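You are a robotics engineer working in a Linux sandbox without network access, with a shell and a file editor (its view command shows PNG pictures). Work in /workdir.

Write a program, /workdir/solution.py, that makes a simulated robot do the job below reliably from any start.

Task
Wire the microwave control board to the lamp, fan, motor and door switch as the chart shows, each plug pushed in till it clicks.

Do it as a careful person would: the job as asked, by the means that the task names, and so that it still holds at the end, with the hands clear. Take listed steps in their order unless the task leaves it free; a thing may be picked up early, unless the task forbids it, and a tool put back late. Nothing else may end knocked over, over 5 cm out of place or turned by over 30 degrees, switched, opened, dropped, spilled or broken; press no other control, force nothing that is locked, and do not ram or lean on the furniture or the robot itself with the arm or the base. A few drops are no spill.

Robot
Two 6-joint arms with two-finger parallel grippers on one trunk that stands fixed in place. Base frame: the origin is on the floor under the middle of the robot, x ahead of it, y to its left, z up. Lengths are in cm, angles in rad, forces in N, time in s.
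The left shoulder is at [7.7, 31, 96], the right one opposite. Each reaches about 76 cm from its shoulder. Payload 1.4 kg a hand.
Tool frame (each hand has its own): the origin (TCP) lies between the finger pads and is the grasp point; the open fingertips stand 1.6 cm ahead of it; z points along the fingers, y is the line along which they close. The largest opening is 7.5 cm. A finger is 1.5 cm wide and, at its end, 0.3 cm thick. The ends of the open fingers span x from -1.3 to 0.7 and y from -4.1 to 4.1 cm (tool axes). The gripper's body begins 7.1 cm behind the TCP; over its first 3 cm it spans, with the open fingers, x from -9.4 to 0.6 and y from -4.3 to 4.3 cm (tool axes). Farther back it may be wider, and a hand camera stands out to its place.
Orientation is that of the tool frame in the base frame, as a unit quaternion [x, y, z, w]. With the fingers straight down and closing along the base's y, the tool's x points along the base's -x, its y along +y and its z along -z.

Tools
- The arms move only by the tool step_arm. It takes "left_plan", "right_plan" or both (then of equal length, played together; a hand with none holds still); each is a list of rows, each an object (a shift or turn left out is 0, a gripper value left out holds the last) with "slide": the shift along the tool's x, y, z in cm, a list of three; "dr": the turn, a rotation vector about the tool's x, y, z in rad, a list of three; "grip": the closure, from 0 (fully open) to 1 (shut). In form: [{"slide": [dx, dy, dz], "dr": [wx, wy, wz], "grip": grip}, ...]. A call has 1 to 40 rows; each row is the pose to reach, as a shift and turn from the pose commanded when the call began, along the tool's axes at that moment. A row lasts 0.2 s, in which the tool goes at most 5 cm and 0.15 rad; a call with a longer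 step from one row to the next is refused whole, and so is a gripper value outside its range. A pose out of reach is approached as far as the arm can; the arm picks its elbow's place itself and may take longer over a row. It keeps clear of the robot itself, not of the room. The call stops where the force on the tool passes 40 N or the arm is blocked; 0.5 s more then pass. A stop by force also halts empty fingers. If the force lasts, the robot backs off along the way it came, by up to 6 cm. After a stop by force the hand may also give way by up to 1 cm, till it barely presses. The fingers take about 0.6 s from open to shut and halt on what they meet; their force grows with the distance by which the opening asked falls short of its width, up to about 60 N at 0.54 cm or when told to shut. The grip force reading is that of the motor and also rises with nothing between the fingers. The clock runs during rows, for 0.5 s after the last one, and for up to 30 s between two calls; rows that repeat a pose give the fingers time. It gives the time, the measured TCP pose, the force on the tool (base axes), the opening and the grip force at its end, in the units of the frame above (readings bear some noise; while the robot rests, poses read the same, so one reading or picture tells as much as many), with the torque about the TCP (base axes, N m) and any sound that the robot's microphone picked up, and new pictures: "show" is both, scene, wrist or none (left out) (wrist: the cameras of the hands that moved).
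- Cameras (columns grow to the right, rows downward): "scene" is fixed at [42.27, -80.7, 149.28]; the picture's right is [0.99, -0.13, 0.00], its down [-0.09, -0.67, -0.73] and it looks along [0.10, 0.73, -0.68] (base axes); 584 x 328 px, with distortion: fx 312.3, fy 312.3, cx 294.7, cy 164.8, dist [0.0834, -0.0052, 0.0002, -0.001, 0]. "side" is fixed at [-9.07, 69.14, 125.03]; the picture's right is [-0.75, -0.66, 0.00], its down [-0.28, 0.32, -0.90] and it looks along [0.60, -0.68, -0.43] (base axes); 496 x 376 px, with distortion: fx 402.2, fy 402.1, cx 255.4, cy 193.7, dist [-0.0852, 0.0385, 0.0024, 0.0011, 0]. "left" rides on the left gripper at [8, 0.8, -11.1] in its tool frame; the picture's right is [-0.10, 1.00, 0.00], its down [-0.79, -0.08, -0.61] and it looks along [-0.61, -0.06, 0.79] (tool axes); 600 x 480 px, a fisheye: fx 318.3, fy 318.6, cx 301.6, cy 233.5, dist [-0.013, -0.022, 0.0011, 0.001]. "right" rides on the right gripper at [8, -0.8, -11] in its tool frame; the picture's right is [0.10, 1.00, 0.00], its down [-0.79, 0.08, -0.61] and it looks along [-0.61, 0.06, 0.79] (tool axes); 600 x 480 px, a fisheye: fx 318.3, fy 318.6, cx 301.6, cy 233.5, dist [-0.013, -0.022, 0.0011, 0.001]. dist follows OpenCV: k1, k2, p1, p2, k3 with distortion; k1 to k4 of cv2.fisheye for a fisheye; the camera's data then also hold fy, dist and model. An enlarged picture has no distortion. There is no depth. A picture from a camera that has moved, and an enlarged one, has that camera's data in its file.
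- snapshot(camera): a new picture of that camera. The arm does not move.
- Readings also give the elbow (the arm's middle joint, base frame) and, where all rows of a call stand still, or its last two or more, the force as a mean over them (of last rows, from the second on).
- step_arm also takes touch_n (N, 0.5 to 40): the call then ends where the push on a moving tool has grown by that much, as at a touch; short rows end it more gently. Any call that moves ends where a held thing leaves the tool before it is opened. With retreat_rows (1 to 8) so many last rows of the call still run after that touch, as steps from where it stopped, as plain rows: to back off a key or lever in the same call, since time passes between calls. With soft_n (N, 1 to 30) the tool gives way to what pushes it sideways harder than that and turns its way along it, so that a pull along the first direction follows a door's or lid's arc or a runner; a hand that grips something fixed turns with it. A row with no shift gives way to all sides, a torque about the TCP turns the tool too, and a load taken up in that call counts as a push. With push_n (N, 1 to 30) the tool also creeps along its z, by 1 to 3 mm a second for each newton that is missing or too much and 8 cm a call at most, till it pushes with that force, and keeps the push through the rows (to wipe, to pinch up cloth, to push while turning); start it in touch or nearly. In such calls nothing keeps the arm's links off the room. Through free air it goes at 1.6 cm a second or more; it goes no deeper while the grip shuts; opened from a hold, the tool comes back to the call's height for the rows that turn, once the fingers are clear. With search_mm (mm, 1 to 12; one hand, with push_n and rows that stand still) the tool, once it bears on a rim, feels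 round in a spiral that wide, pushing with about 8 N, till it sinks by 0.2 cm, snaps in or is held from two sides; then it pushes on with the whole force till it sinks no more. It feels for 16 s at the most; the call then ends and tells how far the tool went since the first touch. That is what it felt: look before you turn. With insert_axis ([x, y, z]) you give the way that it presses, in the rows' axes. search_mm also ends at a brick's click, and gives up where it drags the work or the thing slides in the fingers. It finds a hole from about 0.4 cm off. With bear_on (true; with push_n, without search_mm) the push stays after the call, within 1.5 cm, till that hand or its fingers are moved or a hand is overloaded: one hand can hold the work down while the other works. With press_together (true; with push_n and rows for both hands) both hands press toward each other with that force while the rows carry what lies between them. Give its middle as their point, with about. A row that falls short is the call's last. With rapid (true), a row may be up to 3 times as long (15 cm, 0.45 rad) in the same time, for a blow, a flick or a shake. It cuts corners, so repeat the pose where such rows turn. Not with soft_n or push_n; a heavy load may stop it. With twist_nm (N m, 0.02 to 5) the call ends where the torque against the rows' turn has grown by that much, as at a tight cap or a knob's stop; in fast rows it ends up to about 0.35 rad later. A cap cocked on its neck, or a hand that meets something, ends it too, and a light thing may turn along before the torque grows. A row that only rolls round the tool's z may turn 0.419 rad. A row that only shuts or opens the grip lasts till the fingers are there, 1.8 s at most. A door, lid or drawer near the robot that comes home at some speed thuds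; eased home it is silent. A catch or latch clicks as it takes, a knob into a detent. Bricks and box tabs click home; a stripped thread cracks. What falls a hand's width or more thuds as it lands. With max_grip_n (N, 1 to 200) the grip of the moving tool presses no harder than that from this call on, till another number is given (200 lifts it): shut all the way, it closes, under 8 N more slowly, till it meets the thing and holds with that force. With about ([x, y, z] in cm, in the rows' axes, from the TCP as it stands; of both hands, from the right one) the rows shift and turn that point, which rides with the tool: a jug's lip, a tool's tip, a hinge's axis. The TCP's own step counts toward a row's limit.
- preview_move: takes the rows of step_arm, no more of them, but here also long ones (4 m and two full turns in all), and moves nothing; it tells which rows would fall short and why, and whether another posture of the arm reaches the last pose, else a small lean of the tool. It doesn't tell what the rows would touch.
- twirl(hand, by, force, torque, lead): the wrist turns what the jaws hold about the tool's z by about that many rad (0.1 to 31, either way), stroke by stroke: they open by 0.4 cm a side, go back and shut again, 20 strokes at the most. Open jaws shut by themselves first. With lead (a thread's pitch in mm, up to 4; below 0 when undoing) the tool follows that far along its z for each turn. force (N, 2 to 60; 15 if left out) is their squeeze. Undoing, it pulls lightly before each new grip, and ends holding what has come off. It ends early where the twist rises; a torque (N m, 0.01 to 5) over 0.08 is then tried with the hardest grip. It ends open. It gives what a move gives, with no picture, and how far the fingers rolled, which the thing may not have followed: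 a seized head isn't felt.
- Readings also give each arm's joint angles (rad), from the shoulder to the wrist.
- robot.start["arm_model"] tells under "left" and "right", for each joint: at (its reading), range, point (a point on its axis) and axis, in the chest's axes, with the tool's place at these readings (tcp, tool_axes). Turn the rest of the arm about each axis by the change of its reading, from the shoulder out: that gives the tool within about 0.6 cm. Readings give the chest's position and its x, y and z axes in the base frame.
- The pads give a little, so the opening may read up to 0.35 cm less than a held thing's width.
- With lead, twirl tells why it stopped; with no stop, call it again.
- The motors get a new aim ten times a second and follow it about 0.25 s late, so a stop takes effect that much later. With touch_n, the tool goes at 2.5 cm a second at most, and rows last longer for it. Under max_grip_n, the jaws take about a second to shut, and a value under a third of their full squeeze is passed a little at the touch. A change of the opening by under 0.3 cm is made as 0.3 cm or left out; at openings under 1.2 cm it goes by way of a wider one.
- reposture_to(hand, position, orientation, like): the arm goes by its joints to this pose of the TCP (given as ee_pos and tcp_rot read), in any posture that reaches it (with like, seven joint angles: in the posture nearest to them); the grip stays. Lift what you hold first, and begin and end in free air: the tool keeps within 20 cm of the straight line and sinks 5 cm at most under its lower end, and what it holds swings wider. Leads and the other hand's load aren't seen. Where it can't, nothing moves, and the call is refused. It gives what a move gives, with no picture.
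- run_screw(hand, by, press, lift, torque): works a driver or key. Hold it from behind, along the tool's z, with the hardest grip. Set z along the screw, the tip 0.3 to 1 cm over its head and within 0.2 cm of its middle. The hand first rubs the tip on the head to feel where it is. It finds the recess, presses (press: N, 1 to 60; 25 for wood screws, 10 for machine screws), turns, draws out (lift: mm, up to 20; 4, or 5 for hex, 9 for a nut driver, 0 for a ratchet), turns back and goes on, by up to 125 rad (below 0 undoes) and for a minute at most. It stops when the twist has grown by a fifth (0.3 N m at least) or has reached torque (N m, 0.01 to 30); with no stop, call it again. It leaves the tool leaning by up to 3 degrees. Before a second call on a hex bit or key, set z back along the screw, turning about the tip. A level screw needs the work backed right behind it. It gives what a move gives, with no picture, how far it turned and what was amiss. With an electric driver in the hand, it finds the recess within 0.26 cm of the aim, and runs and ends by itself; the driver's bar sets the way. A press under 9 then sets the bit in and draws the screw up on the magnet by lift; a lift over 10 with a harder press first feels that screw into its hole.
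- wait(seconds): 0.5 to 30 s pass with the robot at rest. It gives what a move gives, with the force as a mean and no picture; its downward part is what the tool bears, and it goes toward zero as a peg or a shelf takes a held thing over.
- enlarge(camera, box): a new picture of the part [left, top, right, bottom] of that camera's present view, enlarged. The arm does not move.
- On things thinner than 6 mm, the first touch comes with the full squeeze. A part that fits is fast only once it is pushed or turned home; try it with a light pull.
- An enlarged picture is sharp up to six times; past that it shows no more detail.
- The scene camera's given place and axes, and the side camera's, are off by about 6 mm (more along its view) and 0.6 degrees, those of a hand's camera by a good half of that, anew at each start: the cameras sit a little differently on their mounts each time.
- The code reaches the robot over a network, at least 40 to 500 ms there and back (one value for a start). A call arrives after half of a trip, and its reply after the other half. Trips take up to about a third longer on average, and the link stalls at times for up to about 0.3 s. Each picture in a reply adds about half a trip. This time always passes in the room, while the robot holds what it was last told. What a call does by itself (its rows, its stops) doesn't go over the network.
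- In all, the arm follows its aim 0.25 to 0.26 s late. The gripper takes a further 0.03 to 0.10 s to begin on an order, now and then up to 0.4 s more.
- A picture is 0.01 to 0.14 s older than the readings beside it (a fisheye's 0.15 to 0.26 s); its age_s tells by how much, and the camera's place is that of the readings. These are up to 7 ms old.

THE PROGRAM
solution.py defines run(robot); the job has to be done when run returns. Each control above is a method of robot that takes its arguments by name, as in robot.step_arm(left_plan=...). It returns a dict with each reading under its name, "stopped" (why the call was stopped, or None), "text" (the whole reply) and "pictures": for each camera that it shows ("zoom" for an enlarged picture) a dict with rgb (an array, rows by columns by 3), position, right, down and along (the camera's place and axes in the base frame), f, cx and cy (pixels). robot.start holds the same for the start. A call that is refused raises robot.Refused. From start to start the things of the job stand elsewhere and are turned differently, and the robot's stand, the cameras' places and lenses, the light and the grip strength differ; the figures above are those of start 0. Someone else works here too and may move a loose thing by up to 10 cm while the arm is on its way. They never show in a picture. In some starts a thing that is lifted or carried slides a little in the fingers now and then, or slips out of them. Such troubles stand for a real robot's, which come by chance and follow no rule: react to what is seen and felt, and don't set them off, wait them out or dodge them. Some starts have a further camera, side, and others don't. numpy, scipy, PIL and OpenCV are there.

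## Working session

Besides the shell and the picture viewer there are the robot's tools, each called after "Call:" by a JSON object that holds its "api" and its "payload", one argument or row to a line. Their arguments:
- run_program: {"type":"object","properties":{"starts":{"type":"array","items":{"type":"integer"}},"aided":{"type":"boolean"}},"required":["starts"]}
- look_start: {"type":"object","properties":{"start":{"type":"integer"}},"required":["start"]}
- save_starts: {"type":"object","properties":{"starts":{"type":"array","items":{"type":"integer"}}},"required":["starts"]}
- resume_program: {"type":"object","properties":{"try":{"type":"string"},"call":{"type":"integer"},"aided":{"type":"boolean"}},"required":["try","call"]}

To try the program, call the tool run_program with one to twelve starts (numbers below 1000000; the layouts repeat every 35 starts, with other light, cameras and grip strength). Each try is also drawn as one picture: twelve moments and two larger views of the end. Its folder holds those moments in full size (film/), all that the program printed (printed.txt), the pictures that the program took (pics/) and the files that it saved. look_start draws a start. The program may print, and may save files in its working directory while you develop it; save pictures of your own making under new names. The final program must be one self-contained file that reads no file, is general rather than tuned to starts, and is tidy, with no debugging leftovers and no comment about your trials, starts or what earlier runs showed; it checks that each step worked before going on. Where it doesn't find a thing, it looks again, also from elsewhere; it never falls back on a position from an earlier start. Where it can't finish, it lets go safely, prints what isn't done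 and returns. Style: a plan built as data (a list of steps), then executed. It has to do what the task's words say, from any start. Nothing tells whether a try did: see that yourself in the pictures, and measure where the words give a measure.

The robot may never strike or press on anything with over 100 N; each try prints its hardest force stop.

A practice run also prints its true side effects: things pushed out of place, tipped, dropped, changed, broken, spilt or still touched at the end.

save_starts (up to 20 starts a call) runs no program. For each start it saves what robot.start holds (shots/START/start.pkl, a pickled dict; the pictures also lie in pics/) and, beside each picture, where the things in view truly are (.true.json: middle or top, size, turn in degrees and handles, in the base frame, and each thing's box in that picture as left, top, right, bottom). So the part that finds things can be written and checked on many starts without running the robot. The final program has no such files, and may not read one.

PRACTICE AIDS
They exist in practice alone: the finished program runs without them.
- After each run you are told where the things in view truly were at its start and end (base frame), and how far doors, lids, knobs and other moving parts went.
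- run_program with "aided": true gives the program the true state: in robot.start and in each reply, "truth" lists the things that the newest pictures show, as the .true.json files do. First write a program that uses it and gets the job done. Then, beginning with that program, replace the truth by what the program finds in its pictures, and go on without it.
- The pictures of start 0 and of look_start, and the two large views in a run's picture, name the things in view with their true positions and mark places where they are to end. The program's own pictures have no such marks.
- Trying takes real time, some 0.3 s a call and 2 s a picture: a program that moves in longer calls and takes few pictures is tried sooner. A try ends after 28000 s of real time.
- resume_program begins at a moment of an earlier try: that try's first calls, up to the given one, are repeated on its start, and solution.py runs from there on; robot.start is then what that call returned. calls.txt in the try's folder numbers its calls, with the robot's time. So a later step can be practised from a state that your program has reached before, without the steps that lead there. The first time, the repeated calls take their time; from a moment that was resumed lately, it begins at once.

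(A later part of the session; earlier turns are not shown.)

```bash
cd /workdir && ls -la && ls src runs && cat src/a_vision.py
```

```text
total 5528
drwxr-xr-x  8 agent agent    4096 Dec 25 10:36 .
drwxr-xr-x 22 root  root     4096 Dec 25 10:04 ..
-rw-r--r--  1 agent agent    1636 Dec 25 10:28 armx.py
-rw-r--r--  1 agent agent    3746 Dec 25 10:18 ba0.py
-rw-r--r--  1 agent agent    2263 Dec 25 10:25 ba1.py
-rw-r--r--  1 agent agent    1974 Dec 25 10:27 ba2.py
-rw-r--r--  1 agent agent     753 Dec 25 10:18 dev.py
-rw-r--r--  1 agent agent     802 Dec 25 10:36 dev2.py
-rw-r--r--  1 agent agent    1334 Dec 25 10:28 exp.py
-rw-r--r--  1 agent agent    2467 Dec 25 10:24 fits.pkl
-rw-r--r--  1 agent agent    1448 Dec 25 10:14 kin.py
-rw-r--r--  1 agent agent  605629 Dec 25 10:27 m.png
-rw-r--r--  1 agent agent 3457790 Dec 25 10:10 m2.png
-rw-r--r--  1 agent agent     750 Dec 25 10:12 mont.py
drwxr-xr-x  2 agent agent    4096 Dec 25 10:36 old
drwxr-xr-x  2 agent agent    4096 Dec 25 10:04 pics
drwxr-xr-x 11 agent agent    4096 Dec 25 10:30 runs
drwxr-xr-x 37 agent agent    4096 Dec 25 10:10 shots
-rw-r--r--  1 agent agent    4418 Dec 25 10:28 solution.py
drwxr-xr-x  2 agent agent    4096 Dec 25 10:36 src
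drwxr-xr-x  3 agent agent    4096 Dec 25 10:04 start0
-rw-r--r--  1 agent agent     914 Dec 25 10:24 t1.py
-rw-r--r--  1 agent agent    1789 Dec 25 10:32 t2.py
-rw-r--r--  1 agent agent     809 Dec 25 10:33 t3.py
-rw-r--r--  1 agent agent    1477 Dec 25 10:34 t4.py
-rw-r--r--  1 agent agent    1050 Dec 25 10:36 t5.py
-rw-r--r--  1 agent agent  434925 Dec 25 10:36 tip_006_start13_left.png
-rw-r--r--  1 agent agent  408587 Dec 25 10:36 tip_006_start13_right.png
-rw-r--r--  1 agent agent  314904 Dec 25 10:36 tip_006_start1_left.png
-rw-r--r--  1 agent agent  311273 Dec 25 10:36 tip_006_start1_right.png
-rw-r--r--  1 agent agent   11037 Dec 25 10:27 vis.py
runs:
003_start0
004_start0
005_start0
006_start1
006_start13
006_start14
006_start24
006_start3
006_start32

src:
a_vision.py
"""Wire the microwave control board: plug four two-ended harnesses into the test rig as the chart shows.

Lengths are in cm and angles in rad. A pose is a 4 x 4 matrix. The frames of the rig and of a plug have
x along the way a plug goes in, y to the left and z up.
"""
import cv2
import numpy as np
from numpy.linalg import inv, norm
from scipy.spatial.transform import Rotation

# ---------------------------------------------------------------- geometry


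def rot(vector):
    return Rotation.from_rotvec(vector).as_matrix()


def rotvec(R):
    return Rotation.from_matrix(R).as_rotvec()


def pose(R=np.eye(3), p=(0, 0, 0)):
    T = np.eye(4)
    T[:3, :3], T[:3, 3] = R, p
    return T


def shift(x=0.0, y=0.0, z=0.0):
    return pose(p=(x, y, z))


def turn(x=0.0, y=0.0, z=0.0):
    return pose(rot([x, y, z]))


def twist(v):
    return pose(rot(v[3:]), v[:3])


def untwist(T):
    return np.r_[T[:3, 3], rotvec(T[:3, :3])]


def apply(T, points):
    return np.asarray(points) @ T[:3, :3].T + T[:3, 3]


def unit(v):
    return v / np.maximum(norm(v, axis=-1, keepdims=True), 1e-12)


def heading(T):
    return np.arctan2(T[1, 0], T[0, 0])


def level(x, y, z, yaw=0.0):
    return pose(rot([0, 0, yaw]), (x, y, z))


def blend(A, B, t):
    """The pose at the share t of the straight way from A to B."""
    return pose(rot(rotvec(B[:3, :3] @ A[:3, :3].T) * t) @ A[:3, :3], A[:3, 3] + (B[:3, 3] - A[:3, 3]) * t)


# ---------------------------------------------------------------- pictures

# Paints as (lightness, hue in degrees, chroma) against the grey table, in log-opponent colour.
PAINTS = dict(table=(0, 0, 0), white=(0.25, 0, 0), label=(0.08, 0, 0), black=(-0.65, 0, 0), wood=(0, 68, 0.42),
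              pcb=(-0.2, 172, 0.5), relay=(-0.1, -118, 0.5), yellow=(0, 84, 1.0), blue=(-0.18, -118, 0.64),
              red=(-0.3, 34, 0.88), green=(-0.24, 153, 0.44))
OPPONENT = np.array([[0.2, 0.2, 0.2], [0.71, -0.71, 0], [0.41, 0.41, -0.82]], np.float32)


def paint_tone(name):
    light, hue, chroma = PAINTS[name]
    return np.array([light, chroma * np.cos(np.radians(hue)), chroma * np.sin(np.radians(hue))])


class View:
    """A picture with its lens. Its tone is given against the grey of the table."""

    def __init__(self, picture, grey=None):
        self.rgb = picture["rgb"]
        axes = np.array([picture["right"], picture["down"], picture["along"]]).T
        self.given = pose(Rotation.from_matrix(axes).as_matrix(), picture["position"])
        self.f = np.array([picture["f"], picture.get("fy", picture["f"])])
        self.c = np.array([picture["cx"], picture["cy"]])
        self.lens = [*picture["dist"][::-1], 1] if picture.get("model") == "fisheye" else None
        self.scale = max(1.0, self.f[0] / 640)
        tone = np.log(cv2.GaussianBlur(self.rgb.astype(np.float32), (0, 0), 0.7) + 12) @ OPPONENT.T
        if grey is None:
            grey = np.median(tone[(tone[..., 0] > 2.5) & (norm(tone[..., 1:], axis=2) < 0.25)], axis=0)
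        self.grey, self.tone = grey, tone - grey
        self.size = np.array(tone.shape[1::-1])

    def project(self, X):
        if self.lens is None:
            return X[..., :2] / np.maximum(X[..., 2:], 1e-3) * self.f + self.c
        r = np.maximum(np.hypot(X[..., 0], X[..., 1]), 1e-9)
        a = np.minimum(np.arctan2(r, X[..., 2]), 1.4)
        return X[..., :2] * (a * np.polyval(self.lens, a * a) / r)[..., None] * self.f + self.c

    def ray(self, uv):
        m = (np.asarray(uv, float) - self.c) / self.f
        if self.lens is not None:
            r = a = np.maximum(norm(m, axis=-1, keepdims=True), 1e-9)
            for _ in range(5):
                a = np.minimum(r / np.polyval(self.lens, a * a), 1.4)
            m = m * np.tan(a) / r
        return unit(np.concatenate([m, np.ones_like(m[..., :1])], axis=-1))

    def shows(self, uv, margin=3):
        inside = ((uv > margin) & (uv < self.size - 1 - margin)).all(axis=-1)
        return inside if self.lens is None else inside & (norm(uv - self.c, axis=-1) < 0.99 * self.f[0] - margin)

    def mask(self, paint):
        _, hue, chroma = PAINTS[paint]
        a, b = self.tone[..., 1], self.tone[..., 2]
        off = (np.degrees(np.arctan2(b, a)) - hue + 180) % 360 - 180
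        return ((np.abs(off) < (10 if paint == "yellow" else 16)) & (np.hypot(a, b) > 0.5 * chroma)).astype(np.uint8)


def sample(image, uv):
    uv = uv.astype(np.float32)
    return cv2.remap(image, uv[..., 0], uv[..., 1], cv2.INTER_LINEAR, borderMode=cv2.BORDER_REPLICATE)


class Model:
    """A thing made of painted boxes (paint, x range, y range, z range, edge radius). A box with no paint only hides."""

    def __init__(self, boxes, spacing):
        self.lo, self.hi = (np.array([[r[k] for r in box[1:4]] for box in boxes], float) for k in (0, 1))
        self.tones = np.array([paint_tone(box[0]) if box[0] else [np.nan] * 3 for box in boxes] + [paint_tone("table")])
        edges = []
        for i, box in enumerate(boxes):
            size = self.hi[i] - self.lo[i]
            for axis in np.flatnonzero(size > 2.01 * max(box[4], 0.1)) if box[0] else ():
                end = max(0.12 * min(size[axis], 2), box[4]) / size[axis]
                for t in np.linspace(end, 1 - end, int(np.clip(size[axis] / spacing, 3, 50))):
                    for corner in ((0., 0.), (0., 1.), (1., 0.), (1., 1.)):
                        edges.append([*(self.lo[i] + np.insert(corner, axis, t) * size), *np.eye(3)[axis], i, box[4]])
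        edges = np.array(edges)
        self.points, self.along, self.box, self.radius = edges[:, :3], edges[:, 3:6], edges[:, 6], edges[:, 7]

    def cast(self, eye, rays):
        """The box that each ray meets first (-1 for none), and how far off."""
        k = 1 / np.where(np.abs(rays) < 1e-9, 1e-9, rays)[:, None, :]
        a, b = (self.lo - eye) * k, (self.hi - eye) * k
        near, far = np.minimum(a, b).max(axis=2), np.maximum(a, b).min(axis=2)
        t = np.where((near <= far) & (near > 0), near, 1e6)
        return np.where(t.min(axis=1) < 1e6, t.argmin(axis=1), -1), t.min(axis=1)

    def outline(self, T, hidden=None):
        """The edge points seen with the model at T in the camera: places, directions across, steps in tone."""
        eye = inv(T)[:3, 3]
        rays = self.points - eye
        across = unit(np.cross(self.along, rays))
        (a, ta), (b, tb) = (self.cast(eye, unit(rays + s * across)) for s in (0.002, -0.002))
        step = np.nan_to_num(self.tones[a] - self.tones[b])
        seen = (np.minimum(ta, tb) > norm(rays, axis=1) - 0.03) & (norm(step, axis=1) > 0.12)
        inward = (a == self.box) * 1.0 - (b == self.box)
        points = self.points + across * (inward * self.radius * (np.abs(across).sum(axis=1) - 1))[:, None]
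        if hidden is not None:
            seen &= ~hidden(apply(T, points))
        return points[seen], across[seen], step[seen]


def find_edges(view, T, points, across, step, reach):
    """Look across each outline point for its step in tone. Gives the pixels, the normals and which were found."""
    uv = view.project(apply(T, points))
    t = unit(view.project(apply(T, points + 0.01 * np.cross(across, unit(points - inv(T)[:3, 3])))) - uv)
    n = np.c_[-t[:, 1], t[:, 0]]
    n *= np.sign(((view.project(apply(T, points + 0.01 * across)) - uv) * n).sum(axis=1))[:, None]
    gap = int(round(6 * np.sqrt(view.scale)))
    way = np.arange(-int(2 * reach) - gap, int(2 * reach) + gap + 1) / 2
    line = uv[:, None] + n[:, None] * way[:, None]
    profile = sum(sample(view.tone, line + (k * view.scale * t)[:, None]) for k in (-1, 0, 1)) / 3
    profile = (profile * (step / (step ** 2).sum(axis=1)[:, None])[:, None]).sum(axis=2)
    rise, way = profile[:, gap:] - profile[:, :-gap], (way[gap:] + way[:-gap]) / 2
    mid = rise[:, 1:-1]
    merit = np.minimum(mid, 0.6) * (1 - 0.5 * (way[1:-1] / (reach + gap / 4)) ** 2)
    merit = np.where((mid >= rise[:, 2:]) & (mid > rise[:, :-2]), merit, 0)
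    j, rows = merit.argmax(axis=1) + 1, np.arange(len(uv))
    a, b, c = rise[rows, j - 1], rise[rows, j], rise[rows, j + 1]
    offset = way[j] + np.clip(0.25 * (a - c) / np.minimum(a - 2 * b + c, -1e-6), -0.5, 0.5)
    return uv + n * offset[:, None], n, merit.max(axis=1) > 0.15


def fit(model, views, T, spread, hidden=None, prior=None, reaches=(7, 4, 3, 2)):
    """Refine the model's pose T in the camera by its edges, held near the prior by the spread of each of its
    six freedoms. Gives the pose and the share of the outline that the pictures bear out."""
    prior, stiffness = T if prior is None else prior, 1 / np.square(spread)
    for reach in reaches:
        outline, matches, total = model.outline(T, hidden), [], 0
        for view in views:
            points, across, step = (a[view.shows(view.project(apply(T, outline[0])))] for a in outline)
            if len(points):
                uv, n, found = find_edges(view, T, points, across, step, reach * view.scale)
                matches.append((view, points[found], uv[found], n[found]))
                total += len(points)
        if total < 20:
            return T, 0.0

        def misses(T):
            return np.concatenate([((v.project(apply(T, P)) - uv) * n).sum(axis=1) / v.scale for v, P, uv, n in matches])

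        for width in (0.5, 0.5, 0.3, 0.3):
            r = misses(T)
            J = np.array([misses(T @ twist(d)) - r for d in np.eye(6) * 1e-4]).T / 1e-4
            w = 4 / (1 + (r / (width * reach)) ** 2) ** 2
            T = T @ twist(-np.linalg.solve(J.T @ (J * w[:, None]) + np.diag(stiffness),
                                           J.T @ (w * r) + stiffness * untwist(inv(prior) @ T)))
    return T, (np.abs(misses(T)) < 1).sum() / total


def best_pose(model, view, poses, sway, hidden=None, blur=2.5):
    """Of the poses, each with the camera swayed by up to that angle, the one whose outline lies best on edges."""
    image = cv2.GaussianBlur(view.tone, (0, 0), blur)
    slopes = [cv2.Sobel(image, cv2.CV_32F, dx, 1 - dx, scale=blur / 3.2) for dx in (1, 0)]
    count = int(sway * view.f[0] / (1.3 * blur))
    angles = np.arange(-count, count + 1) * 1.3 * blur / view.f[0]
    sways = Rotation.from_rotvec([(x, y, 0) for x in angles for y in angles]).as_matrix()
    ranked = []
    for T in poses:
        outline = model.outline(T, hidden)
        keep = np.flatnonzero(view.shows(view.project(apply(T, outline[0])), -10))
        if len(keep) < 20:
            ranked.append((0.0, T))
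            continue
        points, across, step = (a[keep[::1 + len(keep) // 300]] for a in outline)
        X = apply(T, points)
        n = unit(view.project(apply(T, points + 0.01 * across)) - view.project(X))
        uv = view.project(np.einsum("kij,nj->kni", sways, X))
        step = step / (step ** 2).sum(axis=1)[:, None]
        rise = sum((sample(slopes[k], uv) * step).sum(axis=2) * n[:, k] for k in (0, 1))
        merit = (np.clip(rise, -0.3, 0.6) * view.shows(uv)).mean(axis=1)
        ranked.append((merit.max(), pose(sways[merit.argmax()]) @ T))
    return [T for _, T in sorted(ranked, key=lambda item: -item[0])]


# ---------------------------------------------------------------- the things

TABLE = 74.0                                       # height of the bench
FACE, HOLE = -5.72, 3.56                           # the sockets' fronts and the height of their holes, in the rig
SOCKETS = (20.5, 13.0, 5.7, 1.9, -1.9, -5.7, -13.0, -20.5)   # from left to right, as on the chart
SHOULDER, TIP = 0.8, 1.6                           # where a plug's body and its nose end, from its middle
COLOURS = ("yellow", "blue", "green", "red")


def rig_model():
    boxes = [("wood", (-5.74, 5.74), (-23.5, 23.5), (0.2, 2.0), 0), ("pcb", (-5.6, 4.0), (-8.47, 8.47), (2.46, 2.62), 0),
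             ("relay", (0.75, 3.47), (3.48, 6.78), (2.62, 5.0), 0),
             (None, (-1.5, 5.7), (9.5, 16.5), (2, 7.2), 0), (None, (0, 4), (18.8, 22.4), (2, 7.2), 0),
             (None, (-0.5, 5), (-15.6, -10.4), (2, 4), 0), (None, (0, 4), (-22, -19), (2, 3.6), 0),
             (None, (0.5, 4.2), (-6.8, 2.5), (2.6, 4.3), 0)]
    for y in SOCKETS:
        boxes += [("white", (FACE, FACE + 1.7), (y - 1.19, y + 1.19), (2.62 if abs(y) < 8 else 2.0, 4.58), 0),
                  ("black", (FACE - 0.001, FACE), (y - 0.565, y + 0.565), (HOLE - 0.36, HOLE + 0.36), 0),
                  ("label", (-5.741, -5.74), (y - 1.72, y + 1.72), (0.48, 1.72), 0)]
    return Model(boxes, 0.35)


def plug_model(colour):
    return Model([(colour, (-1.6, SHOULDER), (-0.745, 0.745), (-0.655, 0.655), 0.08),
                  ("white", (SHOULDER - 0.01, TIP), (-0.505, 0.505), (-0.315, 0.315), 0.02),
                  ("black", (-2.2, -1.6), (-0.32, 0.32), (-0.32, 0.32), 0.299),
                  (None, (-1.33, -0.57), (-0.8, 0.8), (-0.71, 0.71), 0)], 0.07)


RIG = rig_model()
PLUGS = {colour: plug_model(colour) for colour in COLOURS}


def on_plane(camera, rays, z):
    """Where rays of a camera meet the level plane at height z."""
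    d = rays @ camera[:3, :3].T
    return camera[:3, 3] + d * ((z - camera[2, 3]) / np.minimum(d[..., 2:], -1e-3))


def thick_spots(view, camera, colour, z):
    """The places at height z where a patch of that colour is as thick as a plug, the thickest first."""
    mask = cv2.morphologyEx(view.mask(colour), cv2.MORPH_CLOSE, np.ones((3, 3), np.uint8))
    depth = cv2.GaussianBlur(cv2.distanceTransform(np.pad(mask, 1), cv2.DIST_L2, 5)[1:-1, 1:-1], (0, 0), view.scale)
    v, u = np.nonzero((depth >= cv2.dilate(depth, np.ones((5, 5), np.uint8))) & (depth > 1.5))
    rays = view.ray(np.c_[u, v])
    places = on_plane(camera, rays, z)
    radii = depth[v, u] * norm(places - camera[:3, 3], axis=1) / view.f[0]
    if view.lens is None:
        radii *= rays[:, 2] ** 1.5
    spots = []
    for i in np.argsort(-radii):
        if 0.42 < radii[i] < 1.35 and all(norm(places[i] - p) > 1.5 for p in spots):
            spots.append(places[i])
    return spots


def plug_marks(view, T, colour):
    """How well a plug at T in the camera has its colour on the body, a pale nose and a dark boot (0 to 1)."""
    model, eye = PLUGS[colour], inv(T)[:3, 3]
    grid = np.stack(np.meshgrid(np.arange(-2.15, 1.6, 0.1), (-0.2, 0, 0.2), (-0.15, 0.15)), axis=-1).reshape(-1, 3)
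    box, _ = model.cast(eye, unit(grid - eye))
    uv = view.project(apply(T, grid))[None]
    tone, painted = sample(view.tone, uv)[0], sample(view.mask(colour), uv)[0] > 0
    body = (box == 0) | (box == 3)
    light = np.median(tone[body, 0]) - PAINTS[colour][0]
    plain = norm(tone[:, 1:], axis=1) < 0.3
    parts = [painted[body], (plain & (tone[:, 0] > light - 0.15))[box == 1], (plain & (tone[:, 0] < light - 0.2))[box == 2]]
    return min(part.mean() for part in parts if len(part) > 3)


def find_plug(view, camera, colour, spot, hidden=None, yaws=np.arange(0, 6.28, 0.2618)):
    """Fit a plug that lies near a spot, flat or on its side. Gives its pose in the camera and the fit's merit."""
    model, best = PLUGS[colour], (None, 0.0)
    blur = 0.09 * view.f[0] / norm(spot - camera[:3, 3])
    for roll in (0, np.pi / 2):
        poses = [inv(camera) @ level(*spot, yaw) @ shift(0.4) @ turn(x=roll) for yaw in yaws]
        for T in best_pose(model, view, poses, 0.6 / norm(spot - camera[:3, 3]), hidden, max(blur, 1.2))[:3]:
            T, merit = fit(model, [view], T, (1, 1, 1, 0.07, 0.07, 0.2), hidden, reaches=(6, 4, 3, 2, 2))
            merit *= min(1.0, 0.4 + plug_marks(view, T, colour))
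            if merit > best[1]:
                best = (T, merit)
    return best


def find_rig(view, camera, hidden):
    """Search a wide picture for the rig by its green board. Gives its pose in the camera and the fit's merit."""
    mask = cv2.morphologyEx(view.mask("pcb"), cv2.MORPH_CLOSE, np.ones((5, 5), np.uint8))
    count, labels, stats, _ = cv2.connectedComponentsWithStats(cv2.morphologyEx(mask, cv2.MORPH_OPEN, np.ones((5, 5), np.uint8)))
    best = (None, 0.0)
    for label in 1 + np.argsort(-stats[1:, cv2.CC_STAT_AREA])[:2]:
        v, u = np.nonzero(labels == label)
        x, y, _ = np.median(on_plane(camera, view.ray(np.c_[u, v]), TABLE + 2.6), axis=0)
        poses = [inv(camera) @ level(x, y, TABLE + dz, yaw) @ shift(1) for yaw in np.arange(-0.6, 0.61, 0.04) for dz in (-1, 1)]
        for T in best_pose(RIG, view, poses, 0.12, hidden, 3.0)[:3]:
            found = fit(RIG, [view], T, (3, 3, 3, 0.2, 0.2, 0.2), hidden, reaches=(9, 7, 5, 4, 3, 2))
            best = max(best, found, key=lambda item: item[1])
        if best[1] > 0.55:
            break
    return best


def behind_gripper(mount, width):
    """A test for the points in a hand camera's frame that its own gripper hides."""
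    eye = mount[:3, 3]

    def hidden(X):
        d = apply(mount, X) - eye
        d = np.where(np.abs(d) < 1e-6, 1e-6, d)
        t = (0.65 - eye[0]) / d[:, 0]
        out, z = np.abs(eye[1] + t * d[:, 1]) - width / 2, eye[2] + t * d[:, 2]
        hit = (t > 0) & (t < 1.1) & ((z < -3.3) & (out < 3.6) | (z < 1.8) & (out > -0.1) & (out < 1.1 - 0.4 * z))
        for side in (-1, 1):
            t = (side * (width / 2 - 0.1) - eye[1]) / d[:, 1]
            x, z = eye[0] + t * d[:, 0], eye[2] + t * d[:, 2]
            hit |= (t > 0) & (t < 1) & (z < 1.8) & (x < 0.8) & (x > z - 2.1)
        return hit

    return hidden
```

```bash
cd /workdir && cat kin.py armx.py exp.py && cat dev.py dev2.py mont.py t5.py
```

```text
import numpy as np
from scipy.spatial.transform import Rotation as Ro
def rot(v): return Ro.from_rotvec(v).as_matrix()
def rvec(R): return Ro.from_matrix(R).as_rotvec()
def frame(yaw, pitch=0.0):
    R0=np.array([[-1,0,0],[0,1,0],[0,0,-1.]])
    return rot([0,0,yaw])@rot([0,-pitch,0])@R0
class Kin:
    def __init__(s,start,h):
        m=start['arm_model'][h]; k=[0,1,3,4,5,6]
        s.q0=np.array(m['at'])[k]; s.lim=np.array(m['range'])[k]
        s.pt=np.array(m['point'])[k]+np.array([0,0,96.]); s.ax=np.array(m['axis'])[k]
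        s.ax/=np.linalg.norm(s.ax,axis=1)[:,None]
        s.p0=np.array(m['tcp'])+[0,0,96.]; s.R0=Ro.from_matrix(np.array(m['tool_axes']).T).as_matrix()
    def fk(s,q):
        R=np.eye(3); t=np.zeros(3); A=[];P=[]
        for i in range(6):
            A.append(R@s.ax[i]); P.append(R@s.pt[i]+t)
            Ri=rot(s.ax[i]*(q[i]-s.q0[i])); t=t+R@(s.pt[i]-Ri@s.pt[i]); R=R@Ri
        p=R@s.p0+t; A=np.array(A);P=np.array(P)
        return p,R@s.R0,np.vstack([np.cross(A,p-P).T,A.T])
    def ik(s,p,R,q=None):
        q=s.q0.copy() if q is None else np.array(q,float)
        W=np.array([1,1,1,20,20,20.])
        for it in range(60):
            pp,RR,J=s.fk(q); e=np.r_[p-pp,rvec(R@RR.T)]*W
            if np.abs(e).max()<1e-3: break
            J=J*W[:,None]; d=np.linalg.solve(J.T@J+0.3*np.eye(6),J.T@e)
            q=np.clip(q+d*min(1,0.3/np.abs(d).max()),s.lim[:,0],s.lim[:,1])
        return q,np.linalg.norm(e)
class Arm:
    def __init__(s,robot,h):
        s.r=robot; s.h=h
        s.K=Kin(robot.start,h)
        s.take(robot.start)
        s.qc=s.K.q0.copy()
        s.d=np.array([7,21,15,13,12,10])/1000.
        s.bias=np.zeros(6)
    def take(s,o):
        s.o=o
        s.p=np.array(o[s.h+'_ee_pos']); s.R=Ro.from_quat(o[s.h+'_tcp_rot']).as_matrix()
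        s.q=np.array(o[s.h+'_joint angles'])[[0,1,3,4,5,6]]
    def send(s,qs,grip=None,**kw):
        p0,R0,_=s.K.fk(s.qc); rows=[]
        for q in qs:
            p,R,_=s.K.fk(q)
            rows.append(dict(slide=(R0.T@(p-p0)).tolist(),dr=rvec(R0.T@R).tolist()))
            if grip is not None: rows[-1]['grip']=grip
        o=s.r.step_arm(**{s.h+'_plan':rows},**kw)
        s.qc=qs[-1].copy(); s.take(o); o['qc']=s.qc
        return o
    def go(s,p,R,speed=3.0,hold=0,comp=True,**kw):
        p=np.array(p,float)
        pm,Rm,_=s.K.fk(s.q); off=pm-s.p
        n=int(max(1,np.ceil(np.linalg.norm(p-s.p)/speed),np.ceil(np.linalg.norm(rvec(R@s.R.T))/0.1)))
        qs=[];q=s.q; lag=s.qc-s.q
        for i in range(1,n+1):
            t=i/n
            qn,e=s.K.ik(s.p+off+(p-s.p)*t,rot(rvec(R@Rm.T)*t)@Rm,q)
            assert e<0.05,('unreachable',p)
            lag=np.where(np.abs(qn-q)>0.0015,s.bias+s.d*np.sign(qn-q),lag) if comp else 0*lag
            q=qn; qs.append(q+lag)
        q0=s.q
        o=s.send(qs+[qs[-1]]*hold,**kw)
        o['cmd']=(p,R)
        if 0: print(s.h[0],'cmd',np.round(p,2),'err',np.round(s.p-p,2),'moved',np.round(1000*(s.q-q0)).astype(int),'lag',np.round(1000*(s.qc-s.q)).astype(int),o['stopped'],o[s.h+'_contact_force'],o['time_s'])
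        return o
import pickle
def run(robot):
    log=[]
    rng=np.random.default_rng(int(abs(robot.start['left_ee_pos'][0])*100))
    for h,s in (('left',1),('right',-1)):
        A=Arm(robot,h)
        def shot(tag,p,R,box=None,**kw):
            A.go(p,R,hold=3,**kw); o=robot.snapshot(camera=h)
            log.append(dict(tag=tag,h=h,q=A.q,qc=A.qc,o=A.o,pic=o['pictures'][h],truth=o.get('truth')))
            if box: log[-1]['zoom']=robot.enlarge(camera=h,box=box)['pictures']['zoom']
        shot('rig',[40,12*s,93],frame(0,0.45))
        shot('plugs',[46,36*s,94],frame(0,0.45))
        shot('tips',[38,30*s,84],frame(0,0.0),box=[200,150,400,250])
        n=0
        while n<7:
            p=np.array([rng.uniform(35,62),s*rng.uniform(-5,45),rng.uniform(80,88)])
            if p[0]>42: p[2]=max(p[2],85)
            if p[0]>44 and abs(p[1])<38: continue
            R=frame(-s*rng.uniform(-0.6,1.0)*(1 if abs(p[1])<25 else 0.6)-s*0.5*(abs(p[1])>30),rng.uniform(0.15,0.55))
            q,e=A.K.ik(p,R,A.q)
            if e>0.01 or q[2]<0.6 or abs(q[5])>1.8 or abs(q[3])>1.4: continue
            if A.p[0]>44 or p[0]>44: A.go([40,s*38,87],frame(0,0.4))
            shot('rand',p,R); n+=1
        A.go([30,s*42,92],frame(0,0.3))
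    pickle.dump(dict(log=log,start={k:v for k,v in robot.start.items() if k!='pictures'}),open('log.pkl','wb'))
import json, cv2, numpy as np, glob
def load(f):
    d=json.load(open(f[:-4]+'.json')); d={k:(np.array(v) if isinstance(v,list) else v) for k,v in d.items()}
    d['rgb']=cv2.imread(f)[:,:,::-1].copy(); return d
def grid(f,box,scale=3,step=20):
    im=cv2.imread(f)[box[1]:box[3],box[0]:box[2]]
    im=cv2.resize(im,None,fx=scale,fy=scale,interpolation=cv2.INTER_CUBIC)
    for x in range((box[0]//step+1)*step,box[2],step):
        X=int((x-box[0]+.5)*scale); cv2.line(im,(X,0),(X,8),(0,255,255),1); cv2.putText(im,str(x),(X-12,20),0,0.35,(0,255,255),1)
    for y in range((box[1]//step+1)*step,box[3],step):
        Y=int((y-box[1]+.5)*scale); cv2.line(im,(0,Y),(8,Y),(0,255,255),1); cv2.putText(im,str(y),(10,Y+4),0,0.35,(0,255,255),1)
    return im
import sys; sys.path.insert(0,'/workdir/src')
from a_vision import *
import json, glob, pickle, time
from dev import load
from mont import mont
np.set_printoptions(suppress=True,precision=2,linewidth=200)
def nominal_mount(h):
    s = 1 if h == 'left' else -1
    R = np.array([[-0.1 * s, 1, 0], [-0.79, -0.08 * s, -0.61], [-0.61, -0.06 * s, 0.79]]).T
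    return pose(Rotation.from_matrix(R).as_matrix(), [8, 0.8 * s, -11.05])
def draw(view,items,scale=2,hidden=None,im=None):
    if im is None: im=cv2.resize(view.rgb[:,:,::-1],None,fx=scale,fy=scale,interpolation=cv2.INTER_CUBIC)
    for model,T in items:
        for u in view.project(apply(T,model.outline(T,hidden)[0])):
            if abs(u).max()<3000: cv2.circle(im,tuple(np.round((u+.5)*scale-.5).astype(int)),1,(255,0,255),-1)
    return im
import sys, cv2, numpy as np
def mont(files,out,cols=3,w=600,h=None,label=True):
    ims=[]
    for f in files:
        im=cv2.imread(f) if isinstance(f,str) else f
        s=w/im.shape[1]; im=cv2.resize(im,(w,int(im.shape[0]*s)),interpolation=cv2.INTER_AREA if s<1 else cv2.INTER_CUBIC)
        if isinstance(f,str) and label: cv2.putText(im,f.split('/')[-1],(5,15),0,0.5,(0,255,255),1)
        ims.append(im)
    H=max(i.shape[0] for i in ims)
    ims=[np.pad(i,((0,H-i.shape[0]),(0,0),(0,0))) for i in ims]
    while len(ims)%cols: ims.append(np.zeros_like(ims[0]))
    cv2.imwrite(out,np.vstack([np.hstack(ims[i:i+cols]) for i in range(0,len(ims),cols)]))
if __name__=='__main__':
    mont(sys.argv[3:],'m.png',int(sys.argv[1]),int(sys.argv[2]))
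from dev2 import *
for run in ('006_start1','006_start13'):
    D=pickle.load(open(f'runs/{run}/log.pkl','rb'))
    for L in D['log']:
        h=L['h']; v=View(L['pic']); hid=behind_gripper(nominal_mount(h),7.5); t=time.time()
        if L['tag']=='rig':
            T,q=find_rig(v,v.given,hid); E=v.given@T; print('rig',E[:3,3],np.degrees(heading(E)).round(),round(q,2),round(time.time()-t,1))
            cam=v.given.copy(); fixR=rot(np.cross(E[:3,2],[0,0,1]))
        if L['tag']=='plugs':
            cam=pose(fixR@v.given[:3,:3],v.given[:3,3])
            for c in COLOURS:
                for sp in thick_spots(v,cam,c,TABLE+.65):
                    if sp[0]>85 or abs(sp[1])>65 or (sp[1]>0)!=(h=='left'): continue
                    t=time.time(); T,q=find_plug(v,cam,c,sp,hid)
                    print(h,c,sp,None if T is None else ((cam@T)[:3,3],int(np.degrees(heading(cam@T))),(cam@T)[2,2].round(1)),round(q,2),round(time.time()-t,1))
        if L['tag']=='tips':
            cv2.imwrite(f'tip_{run}_{h}.png',L['zoom']['rgb'][:,:,::-1])
```

View /workdir/start0/pics/000_scene.png

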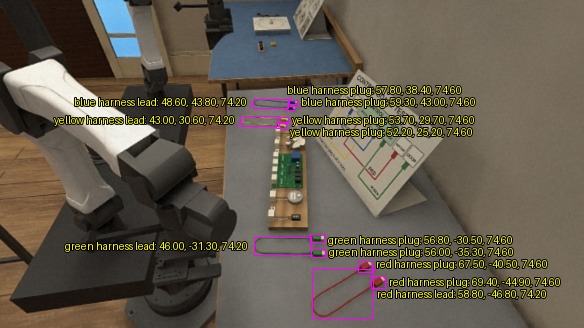

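```bash
cd /workdir && python3 mont.py 2 600 tip_006_start1_left.png tip_006_start1_right.png tip_006_start13_left.png tip_006_start13_right.png; ls runs/006_start13 runs/006_start13/pics; cat shots/0/pics/000_scene.true.json | head -80
```

```text
runs/006_start13:
calls.txt
film
film.png
log.pkl
pics
printed.txt
solution.py

runs/006_start13/pics:
000_left.json
000_left.png
000_right.json
000_right.png
000_scene.json
000_scene.png
000_side.json
000_side.png
002_left.json
002_left.png
005_left.json
005_left.png
007_left.json
007_left.png
008_zoom.json
008_zoom.png
011_left.json
011_left.png
013_left.json
013_left.png
016_left.json
016_left.png
019_left.json
019_left.png
023_left.json
023_left.png
027_left.json
027_left.png
031_left.json
031_left.png
035_right.json
035_right.png
038_right.json
038_right.png
040_right.json
040_right.png
041_zoom.json
041_zoom.png
044_right.json
044_right.png
046_right.json
046_right.png
049_right.json
049_right.png
051_right.json
051_right.png
054_right.json
054_right.png
056_right.json
056_right.png
059_right.json
059_right.png
{"time_s": 0.0, "things": [{"name": "yellow harness lead", "centre": [43.0, 30.6, 74.2], "corners": [[50.2, 25.8, 74.6], [51.7, 30.4, 74.6], [37.2, 34.3, 74.2], [36.1, 30.9, 74.2]], "top_z": 74.6, "box": [241, 116, 279, 126]}, {"name": "yellow harness plug", "centre": [53.7, 29.7, 74.6], "size": [1.5, 1.3, 3.2], "yaw": -108.0, "tilt": 90, "foot_top_z": [74.0, 75.3], "box": [279, 117, 288, 122]}, {"name": "yellow harness plug", "centre": [52.2, 25.2, 74.6], "size": [1.5, 1.3, 3.2], "yaw": -108.0, "tilt": 90, "foot_top_z": [74.0, 75.3], "box": [276, 123, 286, 128]}, {"name": "blue harness lead", "centre": [48.6, 43.8, 74.2], "corners": [[55.8, 39.0, 74.6], [57.3, 43.6, 74.6], [42.8, 47.5, 74.2], [41.7, 44.1, 74.2]],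 "top_z": 74.6, "box": [253, 99, 288, 108]}, {"name": "blue harness plug", "centre": [59.3, 43.0, 74.6], "size": [1.5, 1.3, 3.2], "yaw": -108.0, "tilt": 90, "foot_top_z": [74.0, 75.3], "box": [288, 100, 297, 104]}, {"name": "blue harness plug", "centre": [57.8, 38.4, 74.6], "size": [1.5, 1.3, 3.2], "yaw": -108.0, "tilt": 90, "foot_top_z": [74.0, 75.3], "box": [287, 106, 295, 110]}, {"name": "red harness lead", "centre": [58.8, -46.8, 74.2], "corners": [[53.5, -51.1, 74.2], [67.5, -45.7, 74.6], [65.6, -41.3, 74.6], [52.1, -47.7, 74.2]], "top_z": 74.6, "box": [312, 269, 373, 318]}, {"name": "red harness plug", "centre": [67.5, -40.5, 74.6], "size": [1.5, 1.3, 3.2], "yaw": -67.0, "tilt": 90, "foot_top_z": [74.0, 75.3], "box": [358, 261, 372, 272]}, {"name": "red harness plug", "centre": [69.4, -44.9, 74.6], "size": [1.5, 1.3, 3.2], "yaw": -67.0, "tilt": 90, "foot_top_z": [74.0, 75.3], "box": [371, 276, 385, 288]}, {"name": "green harness lead", "centre": [46.0, -31.3, 74.2], "corners": [[53.9, -35.0, 74.6], [54.7, -30.2, 74.6], [39.8, -28.5, 74.2], [39.3, -32.1, 74.2]], "top_z": 74.6, "box": [254, 237, 311, 255]}, {"name": "green harness plug", "centre": [56.8, -30.5, 74.6], "size": [1.5, 1.3, 3.2], "yaw": -99.0, "tilt": 90, "foot_top_z": [74.0, 75.3], "box": [310, 234, 324, 242]}, {"name": "green harness plug", "centre": [56.0, -35.3, 74.6], "size": [1.5, 1.3, 3.2], "yaw": -99.0, "tilt": 90, "foot_top_z": [74.0, 75.3], "box": [311, 249, 325, 257]}]}
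```

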